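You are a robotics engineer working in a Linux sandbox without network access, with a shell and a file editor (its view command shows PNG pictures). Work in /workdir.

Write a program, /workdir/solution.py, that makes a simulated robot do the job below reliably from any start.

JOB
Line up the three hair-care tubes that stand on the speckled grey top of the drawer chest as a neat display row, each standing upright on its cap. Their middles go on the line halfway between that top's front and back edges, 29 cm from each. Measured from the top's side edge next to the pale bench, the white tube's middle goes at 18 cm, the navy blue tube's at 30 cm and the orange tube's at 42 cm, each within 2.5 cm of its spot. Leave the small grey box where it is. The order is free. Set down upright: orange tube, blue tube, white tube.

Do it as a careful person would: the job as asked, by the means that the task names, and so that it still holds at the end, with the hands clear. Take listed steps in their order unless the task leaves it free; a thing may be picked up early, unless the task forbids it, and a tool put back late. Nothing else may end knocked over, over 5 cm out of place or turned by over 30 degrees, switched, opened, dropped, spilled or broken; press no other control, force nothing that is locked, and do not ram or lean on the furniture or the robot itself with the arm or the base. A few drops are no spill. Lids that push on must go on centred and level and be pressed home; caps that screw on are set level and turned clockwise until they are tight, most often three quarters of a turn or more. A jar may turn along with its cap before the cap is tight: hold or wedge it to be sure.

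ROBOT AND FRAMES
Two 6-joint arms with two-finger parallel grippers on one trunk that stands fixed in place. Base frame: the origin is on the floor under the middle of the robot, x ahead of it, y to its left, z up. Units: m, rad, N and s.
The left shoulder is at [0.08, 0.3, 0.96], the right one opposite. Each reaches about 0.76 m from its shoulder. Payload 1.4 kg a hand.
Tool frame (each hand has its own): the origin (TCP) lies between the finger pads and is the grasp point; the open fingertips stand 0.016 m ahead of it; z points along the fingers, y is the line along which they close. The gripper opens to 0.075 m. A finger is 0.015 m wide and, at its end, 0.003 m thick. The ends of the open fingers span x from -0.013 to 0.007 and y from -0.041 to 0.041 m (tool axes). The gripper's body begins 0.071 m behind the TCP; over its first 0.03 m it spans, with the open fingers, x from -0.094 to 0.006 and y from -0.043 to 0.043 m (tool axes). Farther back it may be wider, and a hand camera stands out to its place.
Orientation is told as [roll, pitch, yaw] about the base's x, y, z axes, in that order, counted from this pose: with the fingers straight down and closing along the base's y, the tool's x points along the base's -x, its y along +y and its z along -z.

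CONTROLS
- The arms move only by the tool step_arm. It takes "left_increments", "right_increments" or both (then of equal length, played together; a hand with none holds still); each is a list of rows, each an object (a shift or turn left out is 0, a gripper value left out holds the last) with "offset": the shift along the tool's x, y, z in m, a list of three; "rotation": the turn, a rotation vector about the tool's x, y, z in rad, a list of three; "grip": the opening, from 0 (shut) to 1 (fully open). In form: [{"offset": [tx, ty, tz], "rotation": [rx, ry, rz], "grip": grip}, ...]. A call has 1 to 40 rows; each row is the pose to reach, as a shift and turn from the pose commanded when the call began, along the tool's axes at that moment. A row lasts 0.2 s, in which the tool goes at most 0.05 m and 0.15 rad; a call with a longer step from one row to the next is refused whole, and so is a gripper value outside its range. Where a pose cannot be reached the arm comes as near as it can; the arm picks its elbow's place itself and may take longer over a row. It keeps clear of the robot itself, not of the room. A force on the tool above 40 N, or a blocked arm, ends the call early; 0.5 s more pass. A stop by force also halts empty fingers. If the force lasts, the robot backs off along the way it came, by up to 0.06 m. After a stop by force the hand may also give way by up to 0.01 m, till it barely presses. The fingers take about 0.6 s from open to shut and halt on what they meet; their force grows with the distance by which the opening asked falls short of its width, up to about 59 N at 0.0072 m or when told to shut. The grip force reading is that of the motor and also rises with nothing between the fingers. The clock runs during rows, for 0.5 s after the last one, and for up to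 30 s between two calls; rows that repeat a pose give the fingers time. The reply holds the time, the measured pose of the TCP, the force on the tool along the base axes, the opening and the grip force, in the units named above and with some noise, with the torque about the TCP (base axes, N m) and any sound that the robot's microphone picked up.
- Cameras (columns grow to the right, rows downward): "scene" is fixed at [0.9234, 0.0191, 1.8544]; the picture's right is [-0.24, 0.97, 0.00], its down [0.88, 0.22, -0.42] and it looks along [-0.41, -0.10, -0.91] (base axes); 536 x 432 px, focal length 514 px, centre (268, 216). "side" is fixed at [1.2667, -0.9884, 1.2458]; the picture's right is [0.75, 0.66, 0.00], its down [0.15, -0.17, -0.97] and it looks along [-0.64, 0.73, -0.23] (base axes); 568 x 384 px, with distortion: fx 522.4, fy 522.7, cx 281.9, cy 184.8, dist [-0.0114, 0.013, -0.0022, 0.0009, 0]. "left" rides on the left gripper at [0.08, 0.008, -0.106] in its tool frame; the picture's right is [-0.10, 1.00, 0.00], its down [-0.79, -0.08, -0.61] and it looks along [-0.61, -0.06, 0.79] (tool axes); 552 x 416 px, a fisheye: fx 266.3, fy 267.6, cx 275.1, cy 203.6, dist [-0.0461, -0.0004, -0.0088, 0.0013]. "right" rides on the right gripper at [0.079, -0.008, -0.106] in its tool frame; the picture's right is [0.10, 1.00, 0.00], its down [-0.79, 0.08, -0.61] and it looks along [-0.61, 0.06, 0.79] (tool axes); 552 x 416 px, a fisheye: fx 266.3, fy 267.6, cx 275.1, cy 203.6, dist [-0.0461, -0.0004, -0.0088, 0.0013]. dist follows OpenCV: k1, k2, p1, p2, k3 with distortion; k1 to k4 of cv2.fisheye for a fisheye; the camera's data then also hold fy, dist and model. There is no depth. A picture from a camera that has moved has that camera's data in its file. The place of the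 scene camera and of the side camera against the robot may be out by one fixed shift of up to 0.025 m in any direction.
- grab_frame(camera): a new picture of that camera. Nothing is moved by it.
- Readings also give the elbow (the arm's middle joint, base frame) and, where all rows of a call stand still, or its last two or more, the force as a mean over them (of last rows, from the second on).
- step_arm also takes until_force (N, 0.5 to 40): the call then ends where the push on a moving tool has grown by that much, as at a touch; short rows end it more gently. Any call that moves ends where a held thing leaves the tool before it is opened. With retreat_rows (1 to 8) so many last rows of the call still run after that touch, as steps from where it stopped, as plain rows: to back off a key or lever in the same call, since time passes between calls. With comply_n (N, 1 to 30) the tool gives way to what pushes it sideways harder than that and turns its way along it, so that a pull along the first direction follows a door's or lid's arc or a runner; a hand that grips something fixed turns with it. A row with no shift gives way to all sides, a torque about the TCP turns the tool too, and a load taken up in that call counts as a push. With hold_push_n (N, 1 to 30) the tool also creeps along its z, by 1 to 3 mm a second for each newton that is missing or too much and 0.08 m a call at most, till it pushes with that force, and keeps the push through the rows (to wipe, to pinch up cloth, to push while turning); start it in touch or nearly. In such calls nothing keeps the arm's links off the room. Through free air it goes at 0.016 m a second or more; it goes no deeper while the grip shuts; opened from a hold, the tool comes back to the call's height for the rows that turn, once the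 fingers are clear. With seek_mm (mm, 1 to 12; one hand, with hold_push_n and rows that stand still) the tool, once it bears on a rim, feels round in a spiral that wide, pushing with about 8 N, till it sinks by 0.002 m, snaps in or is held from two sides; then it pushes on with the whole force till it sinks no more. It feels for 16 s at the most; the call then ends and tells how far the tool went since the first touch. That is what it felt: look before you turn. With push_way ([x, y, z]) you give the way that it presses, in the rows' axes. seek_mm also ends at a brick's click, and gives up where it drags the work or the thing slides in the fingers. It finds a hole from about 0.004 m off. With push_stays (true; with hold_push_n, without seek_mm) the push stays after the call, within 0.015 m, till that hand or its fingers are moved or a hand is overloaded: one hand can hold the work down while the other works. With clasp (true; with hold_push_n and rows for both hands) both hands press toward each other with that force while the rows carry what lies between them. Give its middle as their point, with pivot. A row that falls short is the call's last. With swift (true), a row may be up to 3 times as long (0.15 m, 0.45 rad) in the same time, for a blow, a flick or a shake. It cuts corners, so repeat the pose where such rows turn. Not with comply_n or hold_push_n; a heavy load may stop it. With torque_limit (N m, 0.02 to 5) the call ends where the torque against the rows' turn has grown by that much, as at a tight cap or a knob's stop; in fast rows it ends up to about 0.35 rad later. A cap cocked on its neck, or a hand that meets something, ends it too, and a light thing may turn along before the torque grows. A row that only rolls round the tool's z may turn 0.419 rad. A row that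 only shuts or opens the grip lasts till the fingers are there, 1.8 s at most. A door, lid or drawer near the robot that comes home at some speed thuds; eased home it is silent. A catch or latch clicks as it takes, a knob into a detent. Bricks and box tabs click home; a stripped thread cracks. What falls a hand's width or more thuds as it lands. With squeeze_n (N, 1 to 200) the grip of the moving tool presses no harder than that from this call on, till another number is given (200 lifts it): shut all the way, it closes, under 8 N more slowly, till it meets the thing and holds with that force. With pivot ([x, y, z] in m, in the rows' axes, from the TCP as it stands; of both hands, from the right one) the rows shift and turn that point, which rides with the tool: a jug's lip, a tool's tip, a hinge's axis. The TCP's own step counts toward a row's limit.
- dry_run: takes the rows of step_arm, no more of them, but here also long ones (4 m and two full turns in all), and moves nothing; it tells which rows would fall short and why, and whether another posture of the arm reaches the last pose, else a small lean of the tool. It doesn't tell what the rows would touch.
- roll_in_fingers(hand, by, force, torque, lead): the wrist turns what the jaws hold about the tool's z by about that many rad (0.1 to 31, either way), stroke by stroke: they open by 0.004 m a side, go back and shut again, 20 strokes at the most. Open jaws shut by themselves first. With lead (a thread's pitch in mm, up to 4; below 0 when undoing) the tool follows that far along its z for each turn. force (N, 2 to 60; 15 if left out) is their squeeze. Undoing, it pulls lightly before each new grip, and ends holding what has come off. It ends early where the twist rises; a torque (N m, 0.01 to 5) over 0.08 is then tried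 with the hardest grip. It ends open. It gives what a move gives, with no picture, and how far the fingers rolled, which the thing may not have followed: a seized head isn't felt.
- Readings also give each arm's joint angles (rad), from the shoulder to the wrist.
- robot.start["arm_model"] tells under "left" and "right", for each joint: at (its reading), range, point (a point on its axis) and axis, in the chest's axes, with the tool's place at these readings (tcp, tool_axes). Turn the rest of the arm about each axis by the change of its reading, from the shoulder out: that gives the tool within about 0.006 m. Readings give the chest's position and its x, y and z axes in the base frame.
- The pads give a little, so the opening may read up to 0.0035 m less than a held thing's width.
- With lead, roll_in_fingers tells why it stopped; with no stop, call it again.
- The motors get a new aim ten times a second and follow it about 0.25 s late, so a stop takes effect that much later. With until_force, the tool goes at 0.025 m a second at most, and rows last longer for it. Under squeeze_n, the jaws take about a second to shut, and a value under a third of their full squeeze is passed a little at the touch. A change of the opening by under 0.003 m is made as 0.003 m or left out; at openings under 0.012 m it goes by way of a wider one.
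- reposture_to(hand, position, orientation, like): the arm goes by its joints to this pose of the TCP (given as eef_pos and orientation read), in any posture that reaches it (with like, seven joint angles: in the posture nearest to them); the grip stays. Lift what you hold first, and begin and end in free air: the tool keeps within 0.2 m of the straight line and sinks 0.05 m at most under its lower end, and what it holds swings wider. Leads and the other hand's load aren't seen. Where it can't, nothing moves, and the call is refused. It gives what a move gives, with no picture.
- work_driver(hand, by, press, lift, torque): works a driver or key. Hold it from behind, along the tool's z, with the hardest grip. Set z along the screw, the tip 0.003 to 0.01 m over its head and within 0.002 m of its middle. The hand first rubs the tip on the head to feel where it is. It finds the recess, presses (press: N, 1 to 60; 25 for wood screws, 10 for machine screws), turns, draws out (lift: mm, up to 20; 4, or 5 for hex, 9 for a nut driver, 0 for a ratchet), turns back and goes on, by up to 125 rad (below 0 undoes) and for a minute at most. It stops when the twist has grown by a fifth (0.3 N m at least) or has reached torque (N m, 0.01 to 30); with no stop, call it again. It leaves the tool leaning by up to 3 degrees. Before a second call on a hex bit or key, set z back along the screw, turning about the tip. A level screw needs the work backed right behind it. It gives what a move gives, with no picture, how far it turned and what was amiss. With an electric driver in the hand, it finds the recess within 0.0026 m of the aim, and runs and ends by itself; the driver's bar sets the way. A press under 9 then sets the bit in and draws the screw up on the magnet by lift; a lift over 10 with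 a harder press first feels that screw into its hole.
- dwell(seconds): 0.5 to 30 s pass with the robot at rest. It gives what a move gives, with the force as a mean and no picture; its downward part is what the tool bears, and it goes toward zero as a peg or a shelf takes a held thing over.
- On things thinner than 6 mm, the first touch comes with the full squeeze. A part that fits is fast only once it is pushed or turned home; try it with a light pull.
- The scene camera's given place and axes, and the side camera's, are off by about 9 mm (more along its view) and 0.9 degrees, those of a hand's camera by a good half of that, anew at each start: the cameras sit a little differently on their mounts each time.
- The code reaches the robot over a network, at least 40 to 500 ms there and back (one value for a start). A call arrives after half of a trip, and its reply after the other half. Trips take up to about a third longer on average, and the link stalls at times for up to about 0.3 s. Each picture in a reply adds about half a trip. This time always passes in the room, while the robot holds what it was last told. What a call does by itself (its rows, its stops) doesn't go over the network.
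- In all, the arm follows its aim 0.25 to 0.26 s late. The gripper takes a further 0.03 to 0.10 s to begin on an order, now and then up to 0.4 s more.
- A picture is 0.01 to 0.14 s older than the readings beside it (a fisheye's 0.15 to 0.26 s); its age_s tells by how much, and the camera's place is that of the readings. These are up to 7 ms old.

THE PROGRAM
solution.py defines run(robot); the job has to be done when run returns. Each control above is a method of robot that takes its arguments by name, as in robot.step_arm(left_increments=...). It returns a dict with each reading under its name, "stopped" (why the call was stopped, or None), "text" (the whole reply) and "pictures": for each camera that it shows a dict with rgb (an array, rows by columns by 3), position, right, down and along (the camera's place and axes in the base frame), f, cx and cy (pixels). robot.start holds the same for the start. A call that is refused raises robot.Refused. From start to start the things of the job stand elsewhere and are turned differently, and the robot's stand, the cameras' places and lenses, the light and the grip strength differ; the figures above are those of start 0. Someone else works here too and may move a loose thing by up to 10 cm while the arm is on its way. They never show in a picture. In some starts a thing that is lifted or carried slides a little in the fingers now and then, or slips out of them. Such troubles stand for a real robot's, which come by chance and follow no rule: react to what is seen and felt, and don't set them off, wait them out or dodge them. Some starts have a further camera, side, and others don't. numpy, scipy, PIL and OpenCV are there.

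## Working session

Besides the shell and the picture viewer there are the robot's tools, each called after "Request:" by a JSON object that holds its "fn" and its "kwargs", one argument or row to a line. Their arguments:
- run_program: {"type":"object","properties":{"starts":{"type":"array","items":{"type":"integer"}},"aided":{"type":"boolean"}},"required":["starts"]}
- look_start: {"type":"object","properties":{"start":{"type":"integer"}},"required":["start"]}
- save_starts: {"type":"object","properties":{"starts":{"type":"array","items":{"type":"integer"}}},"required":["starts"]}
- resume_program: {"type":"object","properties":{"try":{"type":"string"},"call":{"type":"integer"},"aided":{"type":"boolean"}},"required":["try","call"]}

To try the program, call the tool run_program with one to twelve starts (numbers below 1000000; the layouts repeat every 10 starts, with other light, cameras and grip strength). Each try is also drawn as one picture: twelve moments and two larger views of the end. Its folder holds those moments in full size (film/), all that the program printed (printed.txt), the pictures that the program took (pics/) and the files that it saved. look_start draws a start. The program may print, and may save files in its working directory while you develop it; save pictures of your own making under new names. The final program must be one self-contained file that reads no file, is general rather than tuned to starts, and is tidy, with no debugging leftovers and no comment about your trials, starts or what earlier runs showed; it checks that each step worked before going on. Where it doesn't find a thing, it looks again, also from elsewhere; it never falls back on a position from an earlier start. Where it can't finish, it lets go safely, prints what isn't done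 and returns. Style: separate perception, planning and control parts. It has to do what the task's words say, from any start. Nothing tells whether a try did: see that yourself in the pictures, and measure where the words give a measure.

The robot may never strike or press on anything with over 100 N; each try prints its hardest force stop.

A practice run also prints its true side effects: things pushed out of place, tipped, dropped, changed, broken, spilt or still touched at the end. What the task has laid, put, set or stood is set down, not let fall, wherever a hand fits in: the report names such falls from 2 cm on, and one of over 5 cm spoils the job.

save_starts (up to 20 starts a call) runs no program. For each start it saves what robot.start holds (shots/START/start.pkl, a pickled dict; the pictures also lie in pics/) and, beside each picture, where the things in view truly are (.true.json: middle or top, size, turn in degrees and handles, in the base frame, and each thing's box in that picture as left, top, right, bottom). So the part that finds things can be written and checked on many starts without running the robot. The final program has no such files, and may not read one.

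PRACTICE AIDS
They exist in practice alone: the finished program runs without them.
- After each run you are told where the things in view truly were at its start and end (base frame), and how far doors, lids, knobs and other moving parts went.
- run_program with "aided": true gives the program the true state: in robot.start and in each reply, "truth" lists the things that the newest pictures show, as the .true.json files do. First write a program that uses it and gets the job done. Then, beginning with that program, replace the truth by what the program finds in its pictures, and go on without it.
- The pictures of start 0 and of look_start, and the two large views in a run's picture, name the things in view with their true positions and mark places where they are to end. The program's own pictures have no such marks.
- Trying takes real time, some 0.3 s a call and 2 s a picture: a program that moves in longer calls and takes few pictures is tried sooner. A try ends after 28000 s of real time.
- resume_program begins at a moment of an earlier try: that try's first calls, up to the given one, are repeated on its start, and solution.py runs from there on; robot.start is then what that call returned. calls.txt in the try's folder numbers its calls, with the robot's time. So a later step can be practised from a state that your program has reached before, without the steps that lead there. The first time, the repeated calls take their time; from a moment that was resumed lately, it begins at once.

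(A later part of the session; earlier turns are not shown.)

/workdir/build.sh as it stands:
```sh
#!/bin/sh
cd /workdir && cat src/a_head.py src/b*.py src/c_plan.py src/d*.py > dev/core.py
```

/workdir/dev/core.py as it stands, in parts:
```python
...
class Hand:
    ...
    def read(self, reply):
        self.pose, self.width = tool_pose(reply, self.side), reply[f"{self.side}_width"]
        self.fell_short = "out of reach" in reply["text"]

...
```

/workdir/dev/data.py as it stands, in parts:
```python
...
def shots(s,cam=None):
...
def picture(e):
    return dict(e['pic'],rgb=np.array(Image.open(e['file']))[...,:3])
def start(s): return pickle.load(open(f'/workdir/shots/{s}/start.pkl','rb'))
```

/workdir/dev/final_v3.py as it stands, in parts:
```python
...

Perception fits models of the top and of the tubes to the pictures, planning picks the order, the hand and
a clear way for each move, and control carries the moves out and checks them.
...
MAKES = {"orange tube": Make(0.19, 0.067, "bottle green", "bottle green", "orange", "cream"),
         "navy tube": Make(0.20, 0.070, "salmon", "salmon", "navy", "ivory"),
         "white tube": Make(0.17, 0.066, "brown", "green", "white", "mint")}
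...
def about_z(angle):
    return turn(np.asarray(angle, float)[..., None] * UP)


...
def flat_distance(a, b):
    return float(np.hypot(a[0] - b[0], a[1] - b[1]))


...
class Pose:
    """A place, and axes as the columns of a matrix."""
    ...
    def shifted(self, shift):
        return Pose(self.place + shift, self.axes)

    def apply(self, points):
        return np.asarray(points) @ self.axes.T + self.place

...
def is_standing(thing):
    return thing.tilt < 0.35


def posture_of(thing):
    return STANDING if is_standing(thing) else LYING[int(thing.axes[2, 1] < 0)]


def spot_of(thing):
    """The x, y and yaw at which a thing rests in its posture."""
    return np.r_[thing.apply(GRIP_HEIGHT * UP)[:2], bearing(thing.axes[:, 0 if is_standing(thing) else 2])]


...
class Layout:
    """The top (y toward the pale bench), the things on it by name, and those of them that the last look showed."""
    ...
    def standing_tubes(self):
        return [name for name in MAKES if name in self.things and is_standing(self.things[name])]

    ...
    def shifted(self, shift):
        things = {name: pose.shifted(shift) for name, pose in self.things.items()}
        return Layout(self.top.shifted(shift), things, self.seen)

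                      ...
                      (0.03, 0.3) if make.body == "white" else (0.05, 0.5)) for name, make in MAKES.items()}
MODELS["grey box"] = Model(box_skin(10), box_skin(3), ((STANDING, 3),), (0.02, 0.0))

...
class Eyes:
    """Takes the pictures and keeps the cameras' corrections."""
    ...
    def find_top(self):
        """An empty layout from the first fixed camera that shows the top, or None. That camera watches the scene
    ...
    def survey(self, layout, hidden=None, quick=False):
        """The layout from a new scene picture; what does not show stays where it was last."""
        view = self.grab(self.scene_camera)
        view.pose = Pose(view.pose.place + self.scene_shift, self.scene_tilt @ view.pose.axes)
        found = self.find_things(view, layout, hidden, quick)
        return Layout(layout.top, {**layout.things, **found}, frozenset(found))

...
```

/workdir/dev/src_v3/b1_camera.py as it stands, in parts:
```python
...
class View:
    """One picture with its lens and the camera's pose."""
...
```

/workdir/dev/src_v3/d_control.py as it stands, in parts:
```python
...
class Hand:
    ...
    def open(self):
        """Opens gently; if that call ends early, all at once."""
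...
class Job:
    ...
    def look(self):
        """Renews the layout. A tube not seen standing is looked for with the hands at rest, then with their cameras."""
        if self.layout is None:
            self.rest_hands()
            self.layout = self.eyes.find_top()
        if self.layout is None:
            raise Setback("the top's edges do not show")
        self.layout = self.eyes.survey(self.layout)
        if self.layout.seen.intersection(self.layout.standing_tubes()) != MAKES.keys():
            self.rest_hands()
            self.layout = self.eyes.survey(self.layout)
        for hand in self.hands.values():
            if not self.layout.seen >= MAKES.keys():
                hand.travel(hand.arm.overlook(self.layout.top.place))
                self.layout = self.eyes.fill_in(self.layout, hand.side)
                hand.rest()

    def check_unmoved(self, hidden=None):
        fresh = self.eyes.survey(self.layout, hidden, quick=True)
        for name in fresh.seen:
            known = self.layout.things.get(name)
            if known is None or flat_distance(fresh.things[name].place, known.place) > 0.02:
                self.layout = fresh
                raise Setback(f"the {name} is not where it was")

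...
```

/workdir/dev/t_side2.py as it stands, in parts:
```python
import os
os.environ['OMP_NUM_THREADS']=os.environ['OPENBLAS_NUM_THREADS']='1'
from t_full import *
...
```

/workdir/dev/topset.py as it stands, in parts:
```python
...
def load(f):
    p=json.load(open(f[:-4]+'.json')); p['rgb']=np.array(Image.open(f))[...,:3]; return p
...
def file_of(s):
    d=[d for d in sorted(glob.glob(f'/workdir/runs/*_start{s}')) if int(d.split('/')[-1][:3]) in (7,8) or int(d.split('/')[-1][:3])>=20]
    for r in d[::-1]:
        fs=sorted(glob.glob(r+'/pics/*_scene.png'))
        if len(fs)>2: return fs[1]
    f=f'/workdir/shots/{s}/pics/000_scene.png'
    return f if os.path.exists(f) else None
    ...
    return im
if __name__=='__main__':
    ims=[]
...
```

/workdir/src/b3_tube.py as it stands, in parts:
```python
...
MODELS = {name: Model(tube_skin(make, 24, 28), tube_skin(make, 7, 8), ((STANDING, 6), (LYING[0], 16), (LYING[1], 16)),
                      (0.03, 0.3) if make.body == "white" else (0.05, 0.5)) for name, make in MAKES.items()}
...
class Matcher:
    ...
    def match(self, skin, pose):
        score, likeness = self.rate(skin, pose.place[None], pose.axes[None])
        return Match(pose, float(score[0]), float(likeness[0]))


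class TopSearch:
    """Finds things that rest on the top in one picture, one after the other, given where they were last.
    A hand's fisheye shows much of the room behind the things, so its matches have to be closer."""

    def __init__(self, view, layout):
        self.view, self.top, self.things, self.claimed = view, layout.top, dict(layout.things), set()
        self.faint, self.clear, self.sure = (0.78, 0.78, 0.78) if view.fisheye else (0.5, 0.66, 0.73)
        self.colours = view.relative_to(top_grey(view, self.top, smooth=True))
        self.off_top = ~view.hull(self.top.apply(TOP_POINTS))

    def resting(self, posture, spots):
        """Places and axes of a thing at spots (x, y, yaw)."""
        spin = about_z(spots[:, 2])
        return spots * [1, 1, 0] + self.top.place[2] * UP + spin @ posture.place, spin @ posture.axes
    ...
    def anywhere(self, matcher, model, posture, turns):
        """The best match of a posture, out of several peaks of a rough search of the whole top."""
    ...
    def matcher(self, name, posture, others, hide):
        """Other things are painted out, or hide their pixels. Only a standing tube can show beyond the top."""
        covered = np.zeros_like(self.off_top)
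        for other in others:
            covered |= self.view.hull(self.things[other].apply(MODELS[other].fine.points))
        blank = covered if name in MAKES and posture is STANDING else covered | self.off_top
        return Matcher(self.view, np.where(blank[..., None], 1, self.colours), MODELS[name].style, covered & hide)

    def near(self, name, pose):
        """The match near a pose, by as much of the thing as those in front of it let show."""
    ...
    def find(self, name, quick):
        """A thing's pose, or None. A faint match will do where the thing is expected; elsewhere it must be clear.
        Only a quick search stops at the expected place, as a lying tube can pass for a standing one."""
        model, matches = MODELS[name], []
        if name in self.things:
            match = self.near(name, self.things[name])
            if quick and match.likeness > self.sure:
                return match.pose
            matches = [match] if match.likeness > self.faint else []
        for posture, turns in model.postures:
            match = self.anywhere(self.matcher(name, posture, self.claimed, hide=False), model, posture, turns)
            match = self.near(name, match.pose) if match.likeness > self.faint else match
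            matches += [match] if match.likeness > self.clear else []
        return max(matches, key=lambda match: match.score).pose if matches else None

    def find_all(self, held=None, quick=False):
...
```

```bash
cd /workdir && sed -i 's/hidden=/held=/; s/self.layout, hidden, quick/self.layout, held, quick/' src/d_control.py && ./build.sh && cat > dev/t_replay.py <<'EOF'
import os
os.environ['OMP_NUM_THREADS']=os.environ['OPENBLAS_NUM_THREADS']='1'
from topset import *
import importlib.util
from multiprocessing import Pool
sp=importlib.util.spec_from_file_location('old','/workdir/dev/final_v3.py'); O=importlib.util.module_from_spec(sp); sys.modules['old']=O; sp.loader.exec_module(O)
cv2.setNumThreads(1)
class Rob:
    def __init__(s): s.pic=None; s.start=start(100)
    def grab_frame(s,camera): return {'pictures':{camera:s.pic}}
def conv(M,p): return M.Pose(p.place,p.axes)
def run(a):
    d,mode=a; cam='side' if '/038_' in d else 'scene'; E=shots(d,(cam,)); R=Rob(); R.pic=picture(E[0]); eyes={M:M.Eyes(R) for M in (O,S)}
    L=eyes[S].find_top(); eyes[O].scene_shift,eyes[O].scene_tilt=eyes[S].scene_shift,eyes[S].scene_tilt
    top=L.top; tt=E[0]['top']; out=[]; prev={}; rng=np.random.default_rng(0)
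    box=eyes[S].survey(L).things.get('grey box'); last=None
    for e in E[1:]:
        R.pic=picture(e); T={n:top@p.shifted(-tt) for n,p in e['tubes'].items()}
        quick='check_unmoved' in e['tags']
        held=next((n for n,t in e['tubes'].items() for h in S.SIDES if np.linalg.norm(hp(e['reading'],h).place-t.apply([0,0,.09]))<.06 and e['reading'][h+'_width']<.07),None)
        exp={}
        for n,t in T.items():
            p=prev[n] if n in prev and not S.is_standing(t) and n!=held else t
            sp=S.spot_of(p)+[*rng.normal(0,.003,2),0]; exp[n]=S.Pose(np.r_[sp[:2],.87],S.about_z(sp[2]))@S.posture_of(p)
        if box: exp['grey box']=box
        prev=T; key=(quick,held,*(np.round(t.place,3).tobytes() for t in e['tubes'].values()))
        if (key==last and not quick) or (mode=='blank' and quick) or (mode=='quick' and not quick) or (mode=='full' and quick): continue
        last=key
        for M in (O,S) if os.environ.get('BOTH') else (S,):
            lay=M.Layout(conv(M,top),{} if mode=='blank' else {n:conv(M,p) for n,p in exp.items()})
            r=eyes[M].survey(lay,held if quick else None,quick)
            if mode=='blank' and r.seen.intersection(r.standing_tubes())!=S.MAKES.keys(): r=eyes[M].survey(r)
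            for n,t in {**T,**({'grey box':box} if box else {})}.items():
                if n==held and quick: continue
                st='unseen' if n not in r.seen else 'ok' if S.is_standing(r.things[n])==S.is_standing(t) else 'POSTURE'
                out.append(('new' if M is S else 'old',d.split('/')[-1],e['file'][-13:-10].strip('_'),n,S.is_standing(t),st,1e3*S.flat_distance(S.spot_of(r.things[n]),S.spot_of(t)) if n in r.seen else 0))
    return out
if __name__=='__main__':
    mode=sys.argv[1]; D=sorted(sum((glob.glob('/workdir/runs/'+a) for a in sys.argv[2:]),[]))
    with Pool(2) as P: R=sum(P.map(run,[(d,mode) for d in D],chunksize=1),[])
    for v in 'old','new':
        for lab,sel in ('standing',lambda r:r[4] and r[3]!='grey box'),('lying',lambda r:not r[4]),('box',lambda r:r[3]=='grey box'):
            Q=[r for r in R if r[0]==v and sel(r)]
            if not Q: continue
            ok=[r[6] for r in Q if r[5]=='ok']
            print(v,lab,len(Q),'unseen',sum(r[5]=='unseen' for r in Q),'posture',sum(r[5]=='POSTURE' for r in Q),'err 50/95/100',np.percentile(ok,[50,95,100]).round(1))
        print('  bad:',[(r[1][4:].replace('start',''),r[2],r[3][0],r[5],round(r[6])) for r in R if r[0]==v and (r[5]=='POSTURE' or r[6]>13 or (r[5]=='unseen' and mode!='quick'))][:24])
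EOF
time BOTH=1 python dev/t_replay.py full '039_*' '038_*'
```

```text
Still running in the background as job /tmp/bash_jobs.1000/8842119df7b0 (pid 11813).
```

```bash
cat /tmp/bash_jobs.1000/8842119df7b0/stdout /tmp/bash_jobs.1000/8842119df7b0/stderr
```

```text
old standing 237 unseen 10 posture 1 err 50/95/100 [ 3.1  7.5 10.8]
old box 79 unseen 0 posture 0 err 50/95/100 [ 0.8 22.4 23.4]
  bad: [('203', '/05', 'w', 'unseen', 0), ('203', '/10', 'w', 'unseen', 0), ('203', '/15', 'w', 'unseen', 0), ('203', '/18', 'w', 'unseen', 0), ('203', '/22', 'w', 'unseen', 0), ('203', '/25', 'w', 'unseen', 0), ('205', '/09', 'g', 'ok', 23), ('205', '/14', 'w', 'unseen', 0), ('205', '/14', 'g', 'ok', 22), ('205', '/18', 'w', 'unseen', 0), ('205', '/18', 'g', 'ok', 23), ('205', '/22', 'g', 'ok', 22), ('205', '/25', 'w', 'unseen', 0), ('205', '/25', 'g', 'ok', 23), ('205', '/29', 'w', 'unseen', 0), ('205', '/29', 'g', 'ok', 23), ('214', '091', 'w', 'POSTURE', 102)]
new standing 237 unseen 4 posture 0 err 50/95/100 [ 3.1  7.5 11. ]
new box 79 unseen 0 posture 0 err 50/95/100 [ 0.6 22.6 23.5]
  bad: [('203', '/15', 'w', 'unseen', 0), ('203', '/18', 'w', 'unseen', 0), ('203', '/22', 'w', 'unseen', 0), ('203', '/25', 'w', 'unseen', 0), ('205', '/09', 'g', 'ok', 23), ('205', '/14', 'g', 'ok', 23), ('205', '/18', 'g', 'ok', 23), ('205', '/22', 'g', 'ok', 22), ('205', '/25', 'g', 'ok', 23), ('205', '/29', 'g', 'ok', 23)]

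real	14m31.990s
user	25m20.357s
sys	1m3.093s
```

```bash
cd /workdir && python - <<'EOF'
import glob,pickle
for f in sorted(glob.glob('/workdir/runs/0[123]*/log.pkl')):
    L=pickle.load(open(f,'rb')); n=sum(1 for e in L if 'scene' in e['pics'] and any(t['name'].endswith('tube') and t['tilt']>45 for t in e['truth'] or []))
    if n: print(f.split('/')[3],n,sum('scene' in e['pics'] for e in L),end=' | ')
EOF
echo; time python dev/t_replay.py blank '039_start214' '039_start169' '039_start237' '039_start198'; time BOTH=1 python dev/t_replay.py quick '039_*' '038_start203'
```

```text
018_start33 2 29 | 018_start35 10 23 | 024_start20 12 42 | 024_start25 84 88 | 025_start21 93 104 | 025_start22 11 15 | 025_start23 23 56 | 025_start24 51 63 | 025_start25 12 16 | 025_start26 116 120 | 025_start27 33 37 | 025_start28 42 68 | 025_start29 14 44 | 027_start33 20 51 | 028_start21 13 24 | 028_start22 42 61 | 028_start23 24 56 | 028_start24 14 45 | 028_start25 29 61 | 028_start26 27 31 | 028_start27 36 66 | 028_start28 30 50 | 
  bad: []
new standing 51 unseen 0 posture 2 err 50/95/100 [3.1 4.9 6.3]
new box 17 unseen 0 posture 0 err 50/95/100 [0.3 3.3 3.4]
  bad: [('214', '053', 'w', 'POSTURE', 80), ('214', '091', 'w', 'POSTURE', 81)]
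old standing 810 unseen 19 posture 24 err 50/95/100 [ 2.7  5.4 14. ]
old box 343 unseen 0 posture 0 err 50/95/100 [0.4 3.3 7.3]
  bad: [('203', '/14', 'n', 'POSTURE', 37), ('203', '/17', 'n', 'POSTURE', 37), ('203', '/21', 'n', 'POSTURE', 37), ('203', '/24', 'n', 'POSTURE', 37), ('203', '/28', 'n', 'POSTURE', 37), ('169', '057', 'w', 'ok', 14), ('169', '073', 'w', 'ok', 13), ('214', '077', 'w', 'POSTURE', 102), ('214', '097', 'w', 'POSTURE', 102), ('214', '100', 'w', 'POSTURE', 102), ('214', '109', 'w', 'POSTURE', 102), ('214', '112', 'w', 'POSTURE', 103), ('214', '120', 'w', 'POSTURE', 102), ('214', '123', 'w', 'POSTURE', 103), ('214', '131', 'w', 'POSTURE', 101), ('214', '134', 'w', 'POSTURE', 102), ('214', '142', 'w', 'POSTURE', 103), ('214', '145', 'w', 'POSTURE', 102), ('214', '153', 'w', 'POSTURE', 102), ('214', '156', 'w', 'POSTURE', 102), ('214', '164', 'w', 'POSTURE', 102), ('214', '167', 'w', 'POSTURE', 102), ('214', '175', 'w', 'POSTURE', 102), ('214', '178', 'w', 'POSTURE', 102)]
new standing 810 unseen 11 posture 0 err 50/95/100 [ 2.6  5.3 11.1]
new box 343 unseen 0 posture 0 err 50/95/100 [0.4 2.4 7.3]
  bad: []
real	1m47.433s
user	3m13.374s
sys	0m8.417s

real	6m30.387s
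user	10m56.022s
sys	0m27.614s
```

```bash
cd /workdir && cat > dev/t_cands.py <<'EOF'
from t_replay import *
def cands(a):
    d,which=a; E=shots(d,('scene',)); R=Rob(); R.pic=picture(E[0]); ey=S.Eyes(R); L=ey.find_top(); top=L.top; tt=E[0]['top']; box=ey.survey(L).things.get('grey box'); out=[]; done=set()
    for e in E[1:]:
        if 'check_unmoved' in e['tags']: continue
        T={n:top@p.shifted(-tt) for n,p in e['tubes'].items()}
        for n,t in T.items():
            key=(n,*np.round(t.place,2),len([1 for o in T.values() if o.place[0]>.59]) if which=='standing' else 0)
            if key in done or S.is_standing(t)!=(which=='standing') or abs(t.place[2]-.88)>.05 or (which=='standing' and n!='white tube'): continue
            done.add(key)
            v=S.View(picture(e)); v.pose=S.Pose(v.pose.place+ey.scene_shift,ey.scene_tilt@v.pose.axes)
            s=S.TopSearch(v,S.Layout(top,{**{k:p for k,p in T.items() if k!=n},**({'grey box':box} if box else {})})); s.claimed=set(list(S.MAKES)[:list(S.MAKES).index(n)]); row=[]
            for posture,turns in S.MODELS[n].postures:
                m=s.anywhere(s.matcher(n,posture,s.claimed,False),S.MODELS[n],posture,turns); k=s.near(n,m.pose)
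                row.append((m.likeness,k.likeness,k.score,1e3*S.flat_distance(S.spot_of(k.pose),S.spot_of(t))))
            ly=max(row[1:],key=lambda r:r[2])
            out.append(f"{d[-11:]} {n[:5]} true {which}: standing q{row[0][0]:.2f}>{row[0][1]:.2f} s{row[0][2]:.1f} e{row[0][3]:.0f} | lying q{ly[0]:.2f}>{ly[1]:.2f} s{ly[2]:.1f} e{ly[3]:.0f} ratio {ly[2]/row[0][2]:.2f}")
    return out
if __name__=='__main__':
    J=[('/workdir/runs/039_start214','standing')]+[(d,'lying') for d in sorted(glob.glob('/workdir/runs/028_start2*')+glob.glob('/workdir/runs/027_start33')+glob.glob('/workdir/runs/025_start2[1469]'))]
    with Pool(2) as P:
        for o in P.imap(cands,J): print('\n'.join(o))
EOF
time python dev/t_cands.py
```

```text
39_start214 white true standing: standing q0.83>0.83 s16.7 e4 | lying q0.74>0.74 s9.3 e28 ratio 0.56
39_start214 white true standing: standing q0.57>0.76 s7.8 e15 | lying q0.66>0.76 s7.8 e84 ratio 1.00
39_start214 white true standing: standing q0.58>0.69 s5.9 e13 | lying q0.67>0.76 s7.9 e83 ratio 1.33
025_start21 navy  true lying: standing q0.60>0.60 s4.6 e66 | lying q0.86>0.86 s22.5 e1 ratio 4.92
025_start24 navy  true lying: standing q0.63>0.63 s6.9 e59 | lying q0.85>0.85 s27.7 e1 ratio 4.04
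025_start24 navy  true lying: standing q0.61>0.61 s6.0 e87 | lying q0.88>0.88 s32.0 e1 ratio 5.29

025_start29 navy  true lying: standing q0.69>0.69 s8.1 e37 | lying q0.91>0.91 s31.5 e2 ratio 3.87
025_start29 navy  true lying: standing q0.58>0.58 s4.9 e62 | lying q0.91>0.91 s31.4 e2 ratio 6.36
027_start33 white true lying: standing q0.65>0.82 s5.1 e16 | lying q0.87>0.93 s15.2 e2 ratio 2.96
027_start33 white true lying: standing q0.71>0.70 s4.1 e43 | lying q0.93>0.93 s15.9 e2 ratio 3.88
027_start33 white true lying: standing q0.70>0.69 s3.9 e50 | lying q0.93>0.93 s16.0 e3 ratio 4.10
028_start21 navy  true lying: standing q0.80>0.80 s9.0 e56 | lying q0.84>0.84 s20.5 e3 ratio 2.27
028_start22 orang true lying: standing q0.80>0.80 s12.3 e15 | lying q0.94>0.94 s36.4 e1 ratio 2.95
028_start22 orang true lying: standing q0.75>0.75 s10.4 e39 | lying q0.94>0.94 s33.7 e1 ratio 3.24
028_start22 orang true lying: standing q0.76>0.76 s10.8 e41 | lying q0.94>0.94 s33.2 e1 ratio 3.08
028_start23 orang true lying: standing q0.72>0.72 s9.8 e22 | lying q0.92>0.92 s34.8 e2 ratio 3.57
028_start23 orang true lying: standing q0.68>0.68 s7.4 e34 | lying q0.92>0.92 s32.4 e3 ratio 4.38
028_start24 navy  true lying: standing q0.63>0.63 s6.9 e52 | lying q0.81>0.81 s22.6 e2 ratio 3.26
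028_start24 navy  true lying: standing q0.63>0.63 s6.5 e85 | lying q0.88>0.88 s31.1 e1 ratio 4.79
028_start25 orang true lying: standing q0.76>0.76 s8.7 e93 | lying q0.92>0.92 s25.7 e1 ratio 2.94
028_start25 orang true lying: standing q0.73>0.73 s6.3 e38 | lying q0.91>0.91 s20.7 e4 ratio 3.30
028_start25 orang true lying: standing q0.71>0.71 s5.8 e37 | lying q0.87>0.87 s17.9 e4 ratio 3.07

028_start27 orang true lying: standing q0.77>0.79 s11.1 e81 | lying q0.92>0.92 s32.2 e2 ratio 2.90
028_start27 orang true lying: standing q0.73>0.73 s10.2 e89 | lying q0.93>0.93 s28.9 e2 ratio 2.83
028_start27 orang true lying: standing q0.67>0.67 s7.7 e94 | lying q0.94>0.94 s30.5 e0 ratio 3.95
028_start28 navy  true lying: standing q0.55>0.55 s3.4 e63 | lying q0.87>0.87 s21.7 e1 ratio 6.41
028_start28 navy  true lying: standing q0.62>0.62 s4.9 e85 | lying q0.89>0.88 s22.3 e2 ratio 4.57
real	2m11.499s
user	4m1.605s
sys	0m10.059s
```

```bash
cd /workdir && python - <<'EOF'
p='src/b3_tube.py'; t=open(p).read()
t=t.replace('''        return max(matches, key=lambda match: match.score).pose if matches else None
''','''        best = max(matches, key=lambda match: match.score * self.ODDS[is_standing(match.pose)], default=None)
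        return best.pose if best else None
''')
t=t.replace('''    A hand's fisheye shows much of the room behind the things, so its matches have to be closer."""

''','''    A hand's fisheye shows much of the room behind the things, so its matches have to be closer."""
    STANDING_ODDS = 1.5     # a half-hidden standing tube can pass for a lying one

''')
t=t.replace('''        best = max(matches, key=lambda match: match.score * self.ODDS[is_standing(match.pose)], default=None)
        return best.pose if best else None
''','''        scores = [match.score * (self.STANDING_ODDS if is_standing(match.pose) else 1) for match in matches]
        return matches[np.argmax(scores)].pose if matches else None
''')
open(p,'w').write(t)
EOF
./build.sh && sed -n '/^class Matcher/,$p' src/b3_tube.py && awk 'length>120{print FILENAME": "FNR}' dev/core.py; python dev/t_replay.py blank '039_start214'; time BOTH=1 python dev/t_replay.py full '028_start2[12345]' '027_start33'
```

```text
class Matcher:
    """Rates poses of a thing by how much of a picture's colours its skin explains. Hidden pixels do not count."""

    def __init__(self, view, colours, style, hidden=False):
        self.view, self.style = view, style
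        self.tints = {0.0: tint(colours, *style)}
        self.counted = np.pad(np.ones(view.size[::-1] - 2, np.float32), 1) * np.logical_not(hidden)

    def rate(self, skin, places, axes, sigma=0.0):
        """Score and likeness of each pose, in the picture blurred by sigma."""
        if sigma not in self.tints:
            self.tints[sigma] = blur(self.tints[0.0], sigma)
        camera = ((self.view.pose.place - places)[:, None] @ axes)[:, 0]
        facing = np.maximum(camera @ skin.areas.T - (skin.points * skin.areas).sum(-1), 0)
        square = (camera**2).sum(-1)[:, None] - 2 * camera @ skin.points.T + (skin.points**2).sum(-1)
        pixel_count = facing / (square * np.sqrt(square)) * self.view.focal.prod()
        pixels = self.view.project(places[:, None] + skin.points @ np.swapaxes(axes, 1, 2))
        seen, expected = sample(self.tints[sigma], pixels), tint(skin.colours, *self.style)
        whole_power = pixel_count @ (expected**2).sum(-1) + 1e-9
        pixel_count *= sample(self.counted, pixels)
        expected_power = np.maximum(pixel_count @ (expected**2).sum(-1), 0.3 * whole_power)
        seen_power = np.maximum((pixel_count * (seen**2).sum(-1)).sum(-1), 0.4 * expected_power)
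        strength = (pixel_count * (seen * expected).sum(-1)).sum(-1) / np.sqrt(expected_power)
        likeness = strength / np.sqrt(seen_power)
        return strength * likeness**2, likeness

    def match(self, skin, pose):
        score, likeness = self.rate(skin, pose.place[None], pose.axes[None])
        return Match(pose, float(score[0]), float(likeness[0]))


class TopSearch:
    """Finds things that rest on the top in one picture, one after the other, given where they were last.
    A hand's fisheye shows much of the room behind the things, so its matches have to be closer."""
    STANDING_ODDS = 1.5     # a half-hidden standing tube can pass for a lying one

    def __init__(self, view, layout):
        self.view, self.top, self.things, self.claimed = view, layout.top, dict(layout.things), set()
        self.faint, self.clear, self.sure = (0.78, 0.78, 0.78) if view.fisheye else (0.5, 0.66, 0.73)
        self.colours = view.relative_to(top_grey(view, self.top, smooth=True))
        self.off_top = ~view.hull(self.top.apply(TOP_POINTS))

    def resting(self, posture, spots):
        """Places and axes of a thing at spots (x, y, yaw)."""
        spin = about_z(spots[:, 2])
        return spots * [1, 1, 0] + self.top.place[2] * UP + spin @ posture.place, spin @ posture.axes

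    def refine(self, matcher, model, posture, spot):
        for sigma, spread in (2.0, [0.005, 0.005, 0.15]), (0.0, [0.002, 0.002, 0.08]):
            spot, _ = climb(lambda spots: matcher.rate(model.fine, *self.resting(posture, spots), sigma)[0],
                            spot, spread, rounds=5, count=40)
        places, axes = self.resting(posture, spot[None])
        return matcher.match(model.fine, Pose(places[0], axes[0]))

    def anywhere(self, matcher, model, posture, turns):
        """The best match of a posture, out of several peaks of a rough search of the whole top."""
        grid = self.top.apply(np.mgrid[-0.29:0.29:0.013, -0.30:0.30:0.013, :1].reshape(3, -1).T)[:, :2]
        layers = [np.c_[grid, np.full(len(grid), yaw)] for yaw in np.arange(turns) * 2 * np.pi / turns]
        scores = np.concatenate([matcher.rate(model.rough, *self.resting(posture, spots), 2.0)[0] for spots in layers])
        spots, matches = np.vstack(layers), []
        for _ in range(4):
            peak = spots[scores.argmax()]
            scores[np.linalg.norm(spots[:, :2] - peak[:2], axis=1) < 0.04] = -np.inf
            near = np.mgrid[-0.012:0.013:0.006, -0.012:0.013:0.006, :2 * np.pi:np.pi / 12].reshape(3, -1).T + peak
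            spot = near[matcher.rate(model.fine, *self.resting(posture, near), 2.0)[0].argmax()]
            matches.append(self.refine(matcher, model, posture, spot))
            if matches[-1].likeness > self.sure:
                break
        return max(matches, key=lambda match: match.score)

    def matcher(self, name, posture, others, hide):
        """Other things are painted out, or hide their pixels. Only a standing tube can show beyond the top."""
        covered = np.zeros_like(self.off_top)
        for other in others:
            covered |= self.view.hull(self.things[other].apply(MODELS[other].fine.points))
        blank = covered if name in MAKES and posture is STANDING else covered | self.off_top
        return Matcher(self.view, np.where(blank[..., None], 1, self.colours), MODELS[name].style, covered & hide)

    def near(self, name, pose):
        """The match near a pose, by as much of the thing as those in front of it let show."""
        def distance(thing):
            return flat_distance(spot_of(thing), self.view.pose.place)

        posture = posture_of(pose)
        nearer = [other for other, thing in self.things.items() if other != name and distance(thing) < distance(pose)]
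        return self.refine(self.matcher(name, posture, nearer, hide=True), MODELS[name], posture, spot_of(pose))

    def find(self, name, quick):
        """A thing's pose, or None. A faint match will do where the thing is expected; elsewhere it must be clear.
        Only a quick search stops at the expected place, as a lying tube can pass for a standing one."""
        model, matches = MODELS[name], []
        if name in self.things:
            match = self.near(name, self.things[name])
            if quick and match.likeness > self.sure:
                return match.pose
            matches = [match] if match.likeness > self.faint else []
        for posture, turns in model.postures:
            match = self.anywhere(self.matcher(name, posture, self.claimed, hide=False), model, posture, turns)
            match = self.near(name, match.pose) if match.likeness > self.faint else match
            matches += [match] if match.likeness > self.clear else []
        scores = [match.score * (self.STANDING_ODDS if is_standing(match.pose) else 1) for match in matches]
        return matches[np.argmax(scores)].pose if matches else None

    def find_all(self, held=None, quick=False):
        """The poses of the things that show. A held thing is taken to be where it was expected."""
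        self.claimed = {held} if held else set()
        for name in MODELS:
            pose = name != held and self.find(name, quick)
            if pose:
                self.things[name] = pose
                self.claimed.add(name)
        return {name: self.things[name] for name in self.claimed - {held}}
  bad: []
new standing 9 unseen 0 posture 0 err 50/95/100 [ 2.7 13.4 16. ]
new box 3 unseen 0 posture 0 err 50/95/100 [0.3 0.4 0.4]
  bad: [('214', '053', 'w', 'ok', 16)]
old standing 122 unseen 0 posture 2 err 50/95/100 [1.2 2.8 3.1]
old lying 19 unseen 0 posture 0 err 50/95/100 [2.1 3.7 4. ]
old box 47 unseen 0 posture 0 err 50/95/100 [0.6 1.1 2.4]
  bad: [('21', '083', 'n', 'POSTURE', 17), ('21', '133', 'n', 'POSTURE', 17)]
new standing 122 unseen 0 posture 2 err 50/95/100 [1.2 2.8 3.1]
new lying 19 unseen 0 posture 0 err 50/95/100 [2.1 3.8 3.9]
new box 47 unseen 0 posture 0 err 50/95/100 [0.5 1.1 1.8]
  bad: [('21', '083', 'n', 'POSTURE', 17), ('21', '133', 'n', 'POSTURE', 17)]
real	8m38.241s
user	15m10.578s
sys	0m42.384s
```

```bash
cd /workdir; ./build.sh; cp dev/core.py dev/final_v4.py; cp dev/core.py solution.py; python -c "import ast;ast.parse(open('solution.py').read())"; wc solution.py; grep -n "open(\|pickle\|truth\|imwrite\|\.save" solution.py | head; ls runs | tail -5
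```

```text
 1525  8579 75562 solution.py
1220:    def is_open(self):
1290:    def open(self):
1310:        self.open()
039_start217
039_start232
039_start237
039_start257
039_start62
```

```bash
cd /workdir; sed -n 1,420p solution.py
```

```text
"""Line up the three hair-care tubes on the drawer chest's top.

Perception fits models of the top and of the tubes to the pictures, planning picks the order, the hand and
a clear way for each move, and control carries the moves out and checks them.
"""
import itertools
from collections import Counter
from contextlib import suppress
from dataclasses import dataclass, replace

import cv2
import numpy as np
from scipy.optimize import least_squares
from scipy.spatial.transform import Rotation

# ----------------------------------------------------------------------------------------------------------
# The job and its things (m, rad, N)
# ----------------------------------------------------------------------------------------------------------

TOP_HEIGHT, TOP_DEPTH, TOP_WIDTH = 0.87, 0.58, 0.60
SPOT_FROM_BENCH_EDGE = {"orange tube": 0.42, "navy tube": 0.30, "white tube": 0.18}
TOLERANCE = 0.025
SIDES = ("left", "right")
CAP_RADIUS, BAND_HEIGHT = 0.022, 0.040
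GRIP_HEIGHT = 0.09          # above the cap's end, just over a tube's centre of mass
BOX_SIZE = np.array([0.066, 0.040, 0.128])

# Red, green and blue, each relative to the grey of the top.
COLOURS = {"orange": (1.42, 0.72, 0.36), "navy": (0.40, 0.45, 0.66), "white": (1.32, 1.37, 1.34),
           "bottle green": (0.30, 0.46, 0.36), "salmon": (1.12, 0.74, 0.68), "brown": (0.48, 0.35, 0.28),
           "green": (0.54, 0.88, 0.54), "cream": (1.36, 1.28, 1.11), "ivory": (1.20, 1.18, 1.17),
           "mint": (1.12, 1.26, 1.10), "blue grey": (0.92, 0.98, 1.04)}


@dataclass(frozen=True)
class Make:
    """A tube's size, and the colours of its parts."""
    length: float
    crimp: float
    cap: str
    band: str
    body: str
    label: str

    def section(self, height):
        """Half the width along the crimp and half the thickness, at heights above the cap's end."""
        part = np.clip((height - 0.022) / (self.length - 0.030), 0, 1)
        return CAP_RADIUS + part * (self.crimp / 2 - CAP_RADIUS), 0.001 + (CAP_RADIUS - 0.001) * (1 - part**2.3)

    def surface(self, height, angle):
        wide, thick = self.section(height)
        return np.stack(np.broadcast_arrays(wide * np.cos(angle), thick * np.sin(angle), height), -1)


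MAKES = {"orange tube": Make(0.19, 0.067, "bottle green", "bottle green", "orange", "cream"),
         "navy tube": Make(0.20, 0.070, "salmon", "salmon", "navy", "ivory"),
         "white tube": Make(0.17, 0.066, "brown", "green", "white", "mint")}

# ----------------------------------------------------------------------------------------------------------
# Geometry
# ----------------------------------------------------------------------------------------------------------

UP = np.array([0.0, 0.0, 1.0])
FINGERS_DOWN = np.diag([-1.0, 1.0, -1.0])


def turn(vector):
    """Rotation matrices for rotation vectors of any leading shape."""
    vector = np.asarray(vector, float)
    return Rotation.from_rotvec(vector.reshape(-1, 3)).as_matrix().reshape(vector.shape + (3,))


def turn_vector(matrix):
    return Rotation.from_matrix(matrix).as_rotvec()


def about_z(angle):
    return turn(np.asarray(angle, float)[..., None] * UP)


def direction(heading):
    heading = np.asarray(heading, float)
    return np.stack([np.cos(heading), np.sin(heading), np.zeros_like(heading)], -1)


def unit(vector):
    return vector / np.maximum(np.linalg.norm(vector, axis=-1, keepdims=True), 1e-12)


def bearing(vector):
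    return np.arctan2(vector[..., 1], vector[..., 0])


def wrapped(angle):
    return (angle + np.pi) % (2 * np.pi) - np.pi


def swing(start, end):
    """The shortest turn from one unit vector to another, as a rotation vector."""
    axis = np.cross(start, end)
    return unit(axis) * np.arctan2(np.linalg.norm(axis), start @ end)


def flat_distance(a, b):
    return float(np.hypot(a[0] - b[0], a[1] - b[1]))


@dataclass(frozen=True)
class Pose:
    """A place, and axes as the columns of a matrix."""
    place: np.ndarray
    axes: np.ndarray

    def __matmul__(self, other):
        return Pose(self.place + self.axes @ other.place, self.axes @ other.axes)

    def inverse(self):
        return Pose(-self.axes.T @ self.place, self.axes.T)

    def shifted(self, shift):
        return Pose(self.place + shift, self.axes)

    def apply(self, points):
        return np.asarray(points) @ self.axes.T + self.place

    def toward(self, other, part):
        return Pose(self.place + part * (other.place - self.place),
                    turn(part * turn_vector(other.axes @ self.axes.T)) @ self.axes)

    @property
    def tilt(self):
        return float(np.arccos(np.clip(self.axes[2, 2], -1, 1)))


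def tool_pose(reply, side):
    axes = Rotation.from_euler("xyz", reply[f"{side}_orientation"]).as_matrix() @ FINGERS_DOWN
    return Pose(np.array(reply[f"{side}_eef_pos"]), axes)


# A thing's pose has its origin under its foot and z along its length; a tube's x runs along its crimp.
# A tube rests on its cap, or on either face with its crimp a little lower than its cap.
STANDING = Pose(np.zeros(3), np.eye(3))
LYING = [Pose(np.array([-GRIP_HEIGHT, 0, 0.029]), turn([0, np.pi / 2 + 0.12, 0]) @ about_z(face * np.pi / 2))
         for face in (1, -1)]


def is_standing(thing):
    return thing.tilt < 0.35


def posture_of(thing):
    return STANDING if is_standing(thing) else LYING[int(thing.axes[2, 1] < 0)]


def spot_of(thing):
    """The x, y and yaw at which a thing rests in its posture."""
    return np.r_[thing.apply(GRIP_HEIGHT * UP)[:2], bearing(thing.axes[:, 0 if is_standing(thing) else 2])]


def levelled(tube):
    """A tube turned, about the place where it is gripped, to the way in which it rests on a level top."""
    axes = about_z(spot_of(tube)[2]) @ posture_of(tube).axes
    return Pose(tube.apply(GRIP_HEIGHT * UP) - GRIP_HEIGHT * axes[:, 2], axes)


@dataclass(frozen=True)
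class Layout:
    """The top (y toward the pale bench), the things on it by name, and those of them that the last look showed."""
    top: Pose
    things: dict
    seen: frozenset = frozenset()

    def spot(self, name):
        return self.top.apply([0.0, TOP_WIDTH / 2 - SPOT_FROM_BENCH_EDGE[name], 0.0])

    def miss(self, name):
        return flat_distance(self.things[name].place, self.spot(name))

    def standing_tubes(self):
        return [name for name in MAKES if name in self.things and is_standing(self.things[name])]

    def inset(self, points):
        """How far points lie inside the top's edges."""
        local = np.abs(self.top.inverse().apply(points))
        return np.minimum(TOP_DEPTH / 2 - local[..., 0], TOP_WIDTH / 2 - local[..., 1])

    def with_thing(self, name, pose):
        return replace(self, things={**self.things, name: pose})

    def without(self, name):
        return replace(self, things={other: pose for other, pose in self.things.items() if other != name})

    def shifted(self, shift):
        things = {name: pose.shifted(shift) for name, pose in self.things.items()}
        return Layout(self.top.shifted(shift), things, self.seen)

# ----------------------------------------------------------------------------------------------------------
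# Perception
# ----------------------------------------------------------------------------------------------------------


class View:
    """One picture with its lens and the camera's pose."""

    def __init__(self, picture):
        self.rgb = picture["rgb"].astype(np.float32)
        self.pose = Pose(np.array(picture["position"]), Rotation.from_matrix(
            np.array([picture["right"], picture["down"], picture["along"]]).T).as_matrix())
        self.focal = np.array([picture["f"], picture.get("fy", picture["f"])])
        self.centre = np.array([picture["cx"], picture["cy"]]) - 0.5
        self.fisheye = picture.get("model") == "fisheye"
        self.dist = np.array(picture.get("dist", np.zeros(5)))
        self.size = np.array(self.rgb.shape[1::-1])

    def project(self, points):
        """Columns and rows of points."""
        local = (points - self.pose.place) @ self.pose.axes
        flat, depth = local[..., :2], local[..., 2]
        if self.fisheye:
            radius = np.maximum(np.hypot(flat[..., 0], flat[..., 1]), 1e-9)
            angle = np.arctan2(radius, depth)
            scale = angle * np.polyval(np.r_[self.dist[::-1], 1.0], angle**2) / radius
        else:
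            scale = 1 / np.maximum(depth, 1e-3)
            square = np.minimum((flat**2).sum(-1) * scale**2, 2.0)
            scale = scale * np.polyval(np.r_[self.dist[[4, 1, 0]], 1.0], square)
        return flat * scale[..., None] * self.focal + self.centre

    def shows(self, pixels, margin=2):
        return ((pixels >= margin) & (pixels <= self.size - 1 - margin)).all(-1)

    def hull(self, points):
        """A mask of the pixels that a cloud of points covers."""
        pixels, mask = self.project(points), np.zeros(self.rgb.shape[:2], np.uint8)
        pixels = pixels[self.shows(pixels, margin=-20)].round().astype(np.int32)
        if len(pixels):
            cv2.fillConvexPoly(mask, cv2.convexHull(pixels), 1)
        return cv2.dilate(mask, np.ones((3, 3))) > 0

    def relative_to(self, grey):
        return ((blur(self.rgb, 0.6) + 1) / grey).astype(np.float32)


def sample(image, pixels):
    """An image's values at pixels of any shape; its border goes on outside of it."""
    grid = pixels.reshape(pixels.shape[0], -1, 2).astype(np.float32)
    values = cv2.remap(image, grid, None, cv2.INTER_LINEAR, borderMode=cv2.BORDER_REPLICATE)
    return values.reshape(pixels.shape[:-1] + image.shape[2:])


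def blur(image, sigma):
    return cv2.GaussianBlur(image, (0, 0), sigma)


def climb(score, start, spread, rounds=14, count=96):
    """The parameters with the best score near a start, by a shrinking random search, and that score."""
    random = np.random.default_rng(0)
    spread = np.asarray(spread, float)
    mean, cover = np.zeros(len(spread)), np.eye(len(spread))
    for _ in range(rounds):
        tries = mean + random.standard_normal((count, len(spread))) @ np.linalg.cholesky(cover).T
        tries[0] = mean
        best = tries[np.argsort(-score(start + tries * spread))[:count // 8]]
        cover = 0.25 * cover + 0.75 * (best - mean).T @ (best - mean) / len(best)
        mean = best.mean(0)
    found = start + mean * spread
    return found, float(score(found[None])[0])


OUTWARD = direction(np.radians([0, 90, 180, 270]))
EDGE_DISTANCE = np.array([TOP_DEPTH, TOP_WIDTH, TOP_DEPTH, TOP_WIDTH]) / 2


def beside_edge(edge, offset, along):
    """Points in the top's frame that lie this far outside one of its edges, and this far along it."""
    across = EDGE_DISTANCE[edge] + offset
    return across[..., None] * OUTWARD[edge] + along[..., None] * np.cross(UP, OUTWARD[edge])


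class TopFinder:
    """Finds the top roughly by its speckle, then exactly by the lines along which its colour ends. Only changes
    of brightness along an edge count as speckle, so that the edge itself and straight lines beside it do not."""
    CELL = 0.004
    AHEAD = np.array([0.62, 0.0, TOP_HEIGHT])
    ALONG, OFFSETS = np.arange(-70, 71) * CELL, np.arange(-120, 91) * 0.001
    HEIGHT_DOUBT, TILT_DOUBT, EDGE_DOUBT = 0.02, 0.01, 0.004

    def __init__(self, view):
        self.view = view
        grey, logs = view.rgb.mean(-1), np.log(view.rgb + 10)
        around = cv2.medianBlur(grey.astype(np.uint8), 31)
        self.maps = blur(np.dstack([np.log(grey + 40), np.log((around + 10.0) / (grey + 10))]).astype(np.float32), 0.7)
        self.colours = np.dstack([logs.mean(-1), 4 * (logs - logs.mean(-1, keepdims=True))])
        light, _, shown = self.look(self.AHEAD + self.grid(0.2))
        self.grain = np.median(cv2.blur(np.abs(np.diff(light, append=0)), (11, 3))[shown])

    def grid(self, half):
        return np.moveaxis(np.mgrid[-half:half:self.CELL, -half:half:self.CELL, :1], 0, -1)[:, :, 0]

    def look(self, points):
        """Brightness, darkness against the surroundings, and visibility at points."""
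        pixels = self.view.project(points)
        return (*np.moveaxis(sample(self.maps, pixels), -1, 0), self.view.shows(pixels))

    def speckle(self, change, dark=0.0):
        """From 0 to 1: how much a stretch looks like the top, rather than smooth or like a dark groove."""
        return np.clip(2.2 * change / self.grain - 0.75, 0.0, 1.0) * np.clip(1.6 - dark / 0.12, 0.0, 1.0)

    def rectangles(self, axes):
        """The places of a bird's-eye view, and how well a speckled rectangle with these axes fits about each."""
        grid, half = self.grid(0.62), round(EDGE_DISTANCE.mean() / self.CELL)
        places = Pose(self.AHEAD, axes).apply(grid)
        light, dark, shown = self.look(places)
        total = np.where(np.abs(grid).max(-1) > 0.3, -np.inf, 0.0)
        for flip in np.asarray, np.transpose:
            change = np.abs(np.diff(flip(light), append=0))
            speckle = self.speckle(cv2.blur(change, (11, 3)), cv2.blur(flip(dark), (11, 3)))
            known = cv2.erode(flip(shown).astype(np.uint8), np.ones((9, 13)), borderValue=0)
            total += flip(cv2.blur(known * (2 * speckle - 1), (2 * half, 2 * half)))
            for way in -1, 1:
                step = known * (np.roll(speckle, 2 * way, 0) - np.roll(speckle, -2 * way, 0))
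                line = cv2.blur(step, (2 * half, 1)) / np.sqrt(cv2.blur(known * 1.0, (2 * half, 1)) + 0.05)
                on_edge = np.roll(cv2.dilate(line, np.ones((3, 1))), -way * half, 0)
                within = cv2.dilate(line, np.ones((2 * half - 15, 1)))
                total += flip(on_edge - within)
        return places.reshape(-1, 3), total.ravel()

    def outlines(self):
        """Rough poses of the best few rectangles before the robot."""
        axes = max(about_z(np.radians(np.arange(-45, 45, 2.5))), key=lambda axes: self.rectangles(axes)[1].max())
        places, total = self.rectangles(axes)
        for _ in range(8):
            peak = places[total.argmax()]
            total[np.linalg.norm(places - peak, axis=1) < 0.06] = -np.inf
            yield Pose(peak, axes)

    def goes_on(self, top, edge):
        """How much what lies beyond an edge has the top's colour and speckle."""
        offsets = np.r_[-0.05:-0.01:8j, 0.05:0.09:8j].reshape(2, 8, 1, 1)
        points = top.apply(beside_edge(edge, offsets, self.ALONG[1:].reshape(10, 14)))
        (light, dark, shown), colours = self.look(points), sample(self.colours, self.view.project(points))
        speckle = np.median(self.speckle(np.abs(np.diff(light[1])).mean(-1), dark[1].mean(-1)), 0)
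        same_colour = np.exp(-(np.subtract(*np.median(colours, (1, 3)))**2).sum(-1) / 0.15**2)
        shown = shown.all((0, 1, 3))
        return (same_colour * (0.3 + speckle)) @ shown / (shown.sum() + 2)

    def facing_bench(self, top):
        """The top turned so that y points to its open side, across from the speckled top that adjoins."""
        adjoining = max(range(4), key=lambda edge: self.goes_on(top, edge))
        return Pose(top.place, top.axes @ about_z((adjoining - 3) * np.pi / 2))

    def edge_map(self, top, edge):
        """How much each place beside an edge looks like the top's end: a step in colour and in speckle, with the
        top's own colour right up to it. The lower rim of the slab's darker face has no such colour before it."""
        def band(image, first, last):
            return np.roll(cv2.blur(image, (11, last - first + 1)), -(first + last) // 2, 0)

        points = top.apply(beside_edge(edge, self.OFFSETS[:, None], self.ALONG))
        colours, (light, _, shown) = sample(self.colours, self.view.project(points)), self.look(points)
        change = np.abs(np.diff(light, append=light[:, -1:]))
        well_inside, inside, outside = (self.speckle(band(change, *rows)) for rows in ((-16, -4), (-6, -2), (2, 6)))
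        step = ((band(colours, -3, -1) - band(colours, 1, 3))**2).sum(-1) + 1e-9
        step = step / cv2.dilate(step, np.ones((11, 1))) * step / (step + 0.08**2)
        same_colour = np.exp(-((band(colours, -12, -4) - band(colours, -40, -24))**2).sum(-1) / 0.12**2)
        known = cv2.erode(shown.astype(np.uint8), np.ones((9, 5)))
        return (step + (inside - outside) / 2) * same_colour * (0.3 + 0.7 * well_inside) * known

    def trace(self, top, edge):
        """Points along the best straight line near an edge, and the evidence for each."""
        middles, slopes = np.mgrid[-0.06:0.06:0.001, -0.07:0.07:0.0035].reshape(2, -1, 1)
        offsets = middles + slopes * self.ALONG
        cells = np.broadcast_arrays(np.arange(len(self.ALONG)), (offsets - self.OFFSETS[0]) / 0.001)
        evidence = np.maximum(sample(self.edge_map(top, edge), np.stack(cells, -1)) - 0.25, 0)
        best = evidence.sum(-1).argmax()
        return top.apply(beside_edge(edge, offsets[best], self.ALONG)), evidence[best]

    def fit(self, rough):
        """The top near a rough pose, the turn of the camera that makes it level, and the support of each edge."""
        camera = self.view.pose.place
        points, evidence = map(np.array, zip(*(self.trace(rough, edge) for edge in range(4))))

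        def solved(change):
            return Pose(rough.place + change[:3], rough.axes @ about_z(change[3])), turn([*change[4:], 0.0])

        def gaps(change):
            top, tilt = solved(change)
            rays = (points - camera) @ tilt.T
            hits = top.inverse().apply(camera + rays * (top.place[2] - camera[2]) / rays[..., 2:])
            return (hits * OUTWARD[:, None]).sum(-1) - EDGE_DISTANCE[:, None]

        def misfit(change, reach):
            bounded = np.sqrt(evidence) * reach * np.tanh(gaps(change) / reach) / self.EDGE_DOUBT
            return np.r_[bounded.ravel(), change[2] / self.HEIGHT_DOUBT, change[4:] / self.TILT_DOUBT]

        change = np.zeros(6)
        for reach in 0.04, 0.01, 0.003:
            change = least_squares(misfit, change, args=(reach,), x_scale=0.01).x
        return (*solved(change), (evidence * (np.abs(gaps(change)) < 0.003)).mean(-1))

    def find(self):
        """The top's pose, with y toward the pale bench, and the camera's turn; None if its edges are not clear."""
        top, tilt, support = max((self.fit(self.facing_bench(rough)) for rough in self.outlines()),
                                 key=lambda found: found[2].sum())
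        return (top, tilt) if min(support[::2].sum(), support[1::2].sum()) > 0.25 else None


TOP_POINTS = np.mgrid[-0.5:0.5:45j, -0.5:0.5:45j, :1].reshape(3, -1).T * [TOP_DEPTH, TOP_WIDTH, 0]


def top_grey(view, top, smooth):
    """The top's own colour at each pixel: a robust fit of a constant, or of a smooth quadratic."""
    pixels = np.mgrid[:view.size[0], :view.size[1]].T
    u, v = np.moveaxis(pixels / view.size - 0.5, -1, 0)
    terms = np.dstack([np.ones_like(u)] + ([u, v, u * u, u * v, v * v] if smooth else []))
    lit = (view.rgb.mean(-1) > 15) & (pixels % 4 == 0).all(-1)
    used = lit & view.hull(top.apply(0.93 * TOP_POINTS))
    used = used if used.sum() > 100 else lit
    colours = np.log(blur(view.rgb, 1.5)[used] + 1)
    fitted = np.median(colours, 0)
    for scale in 0.25, 0.15, 0.08, 0.08:
```

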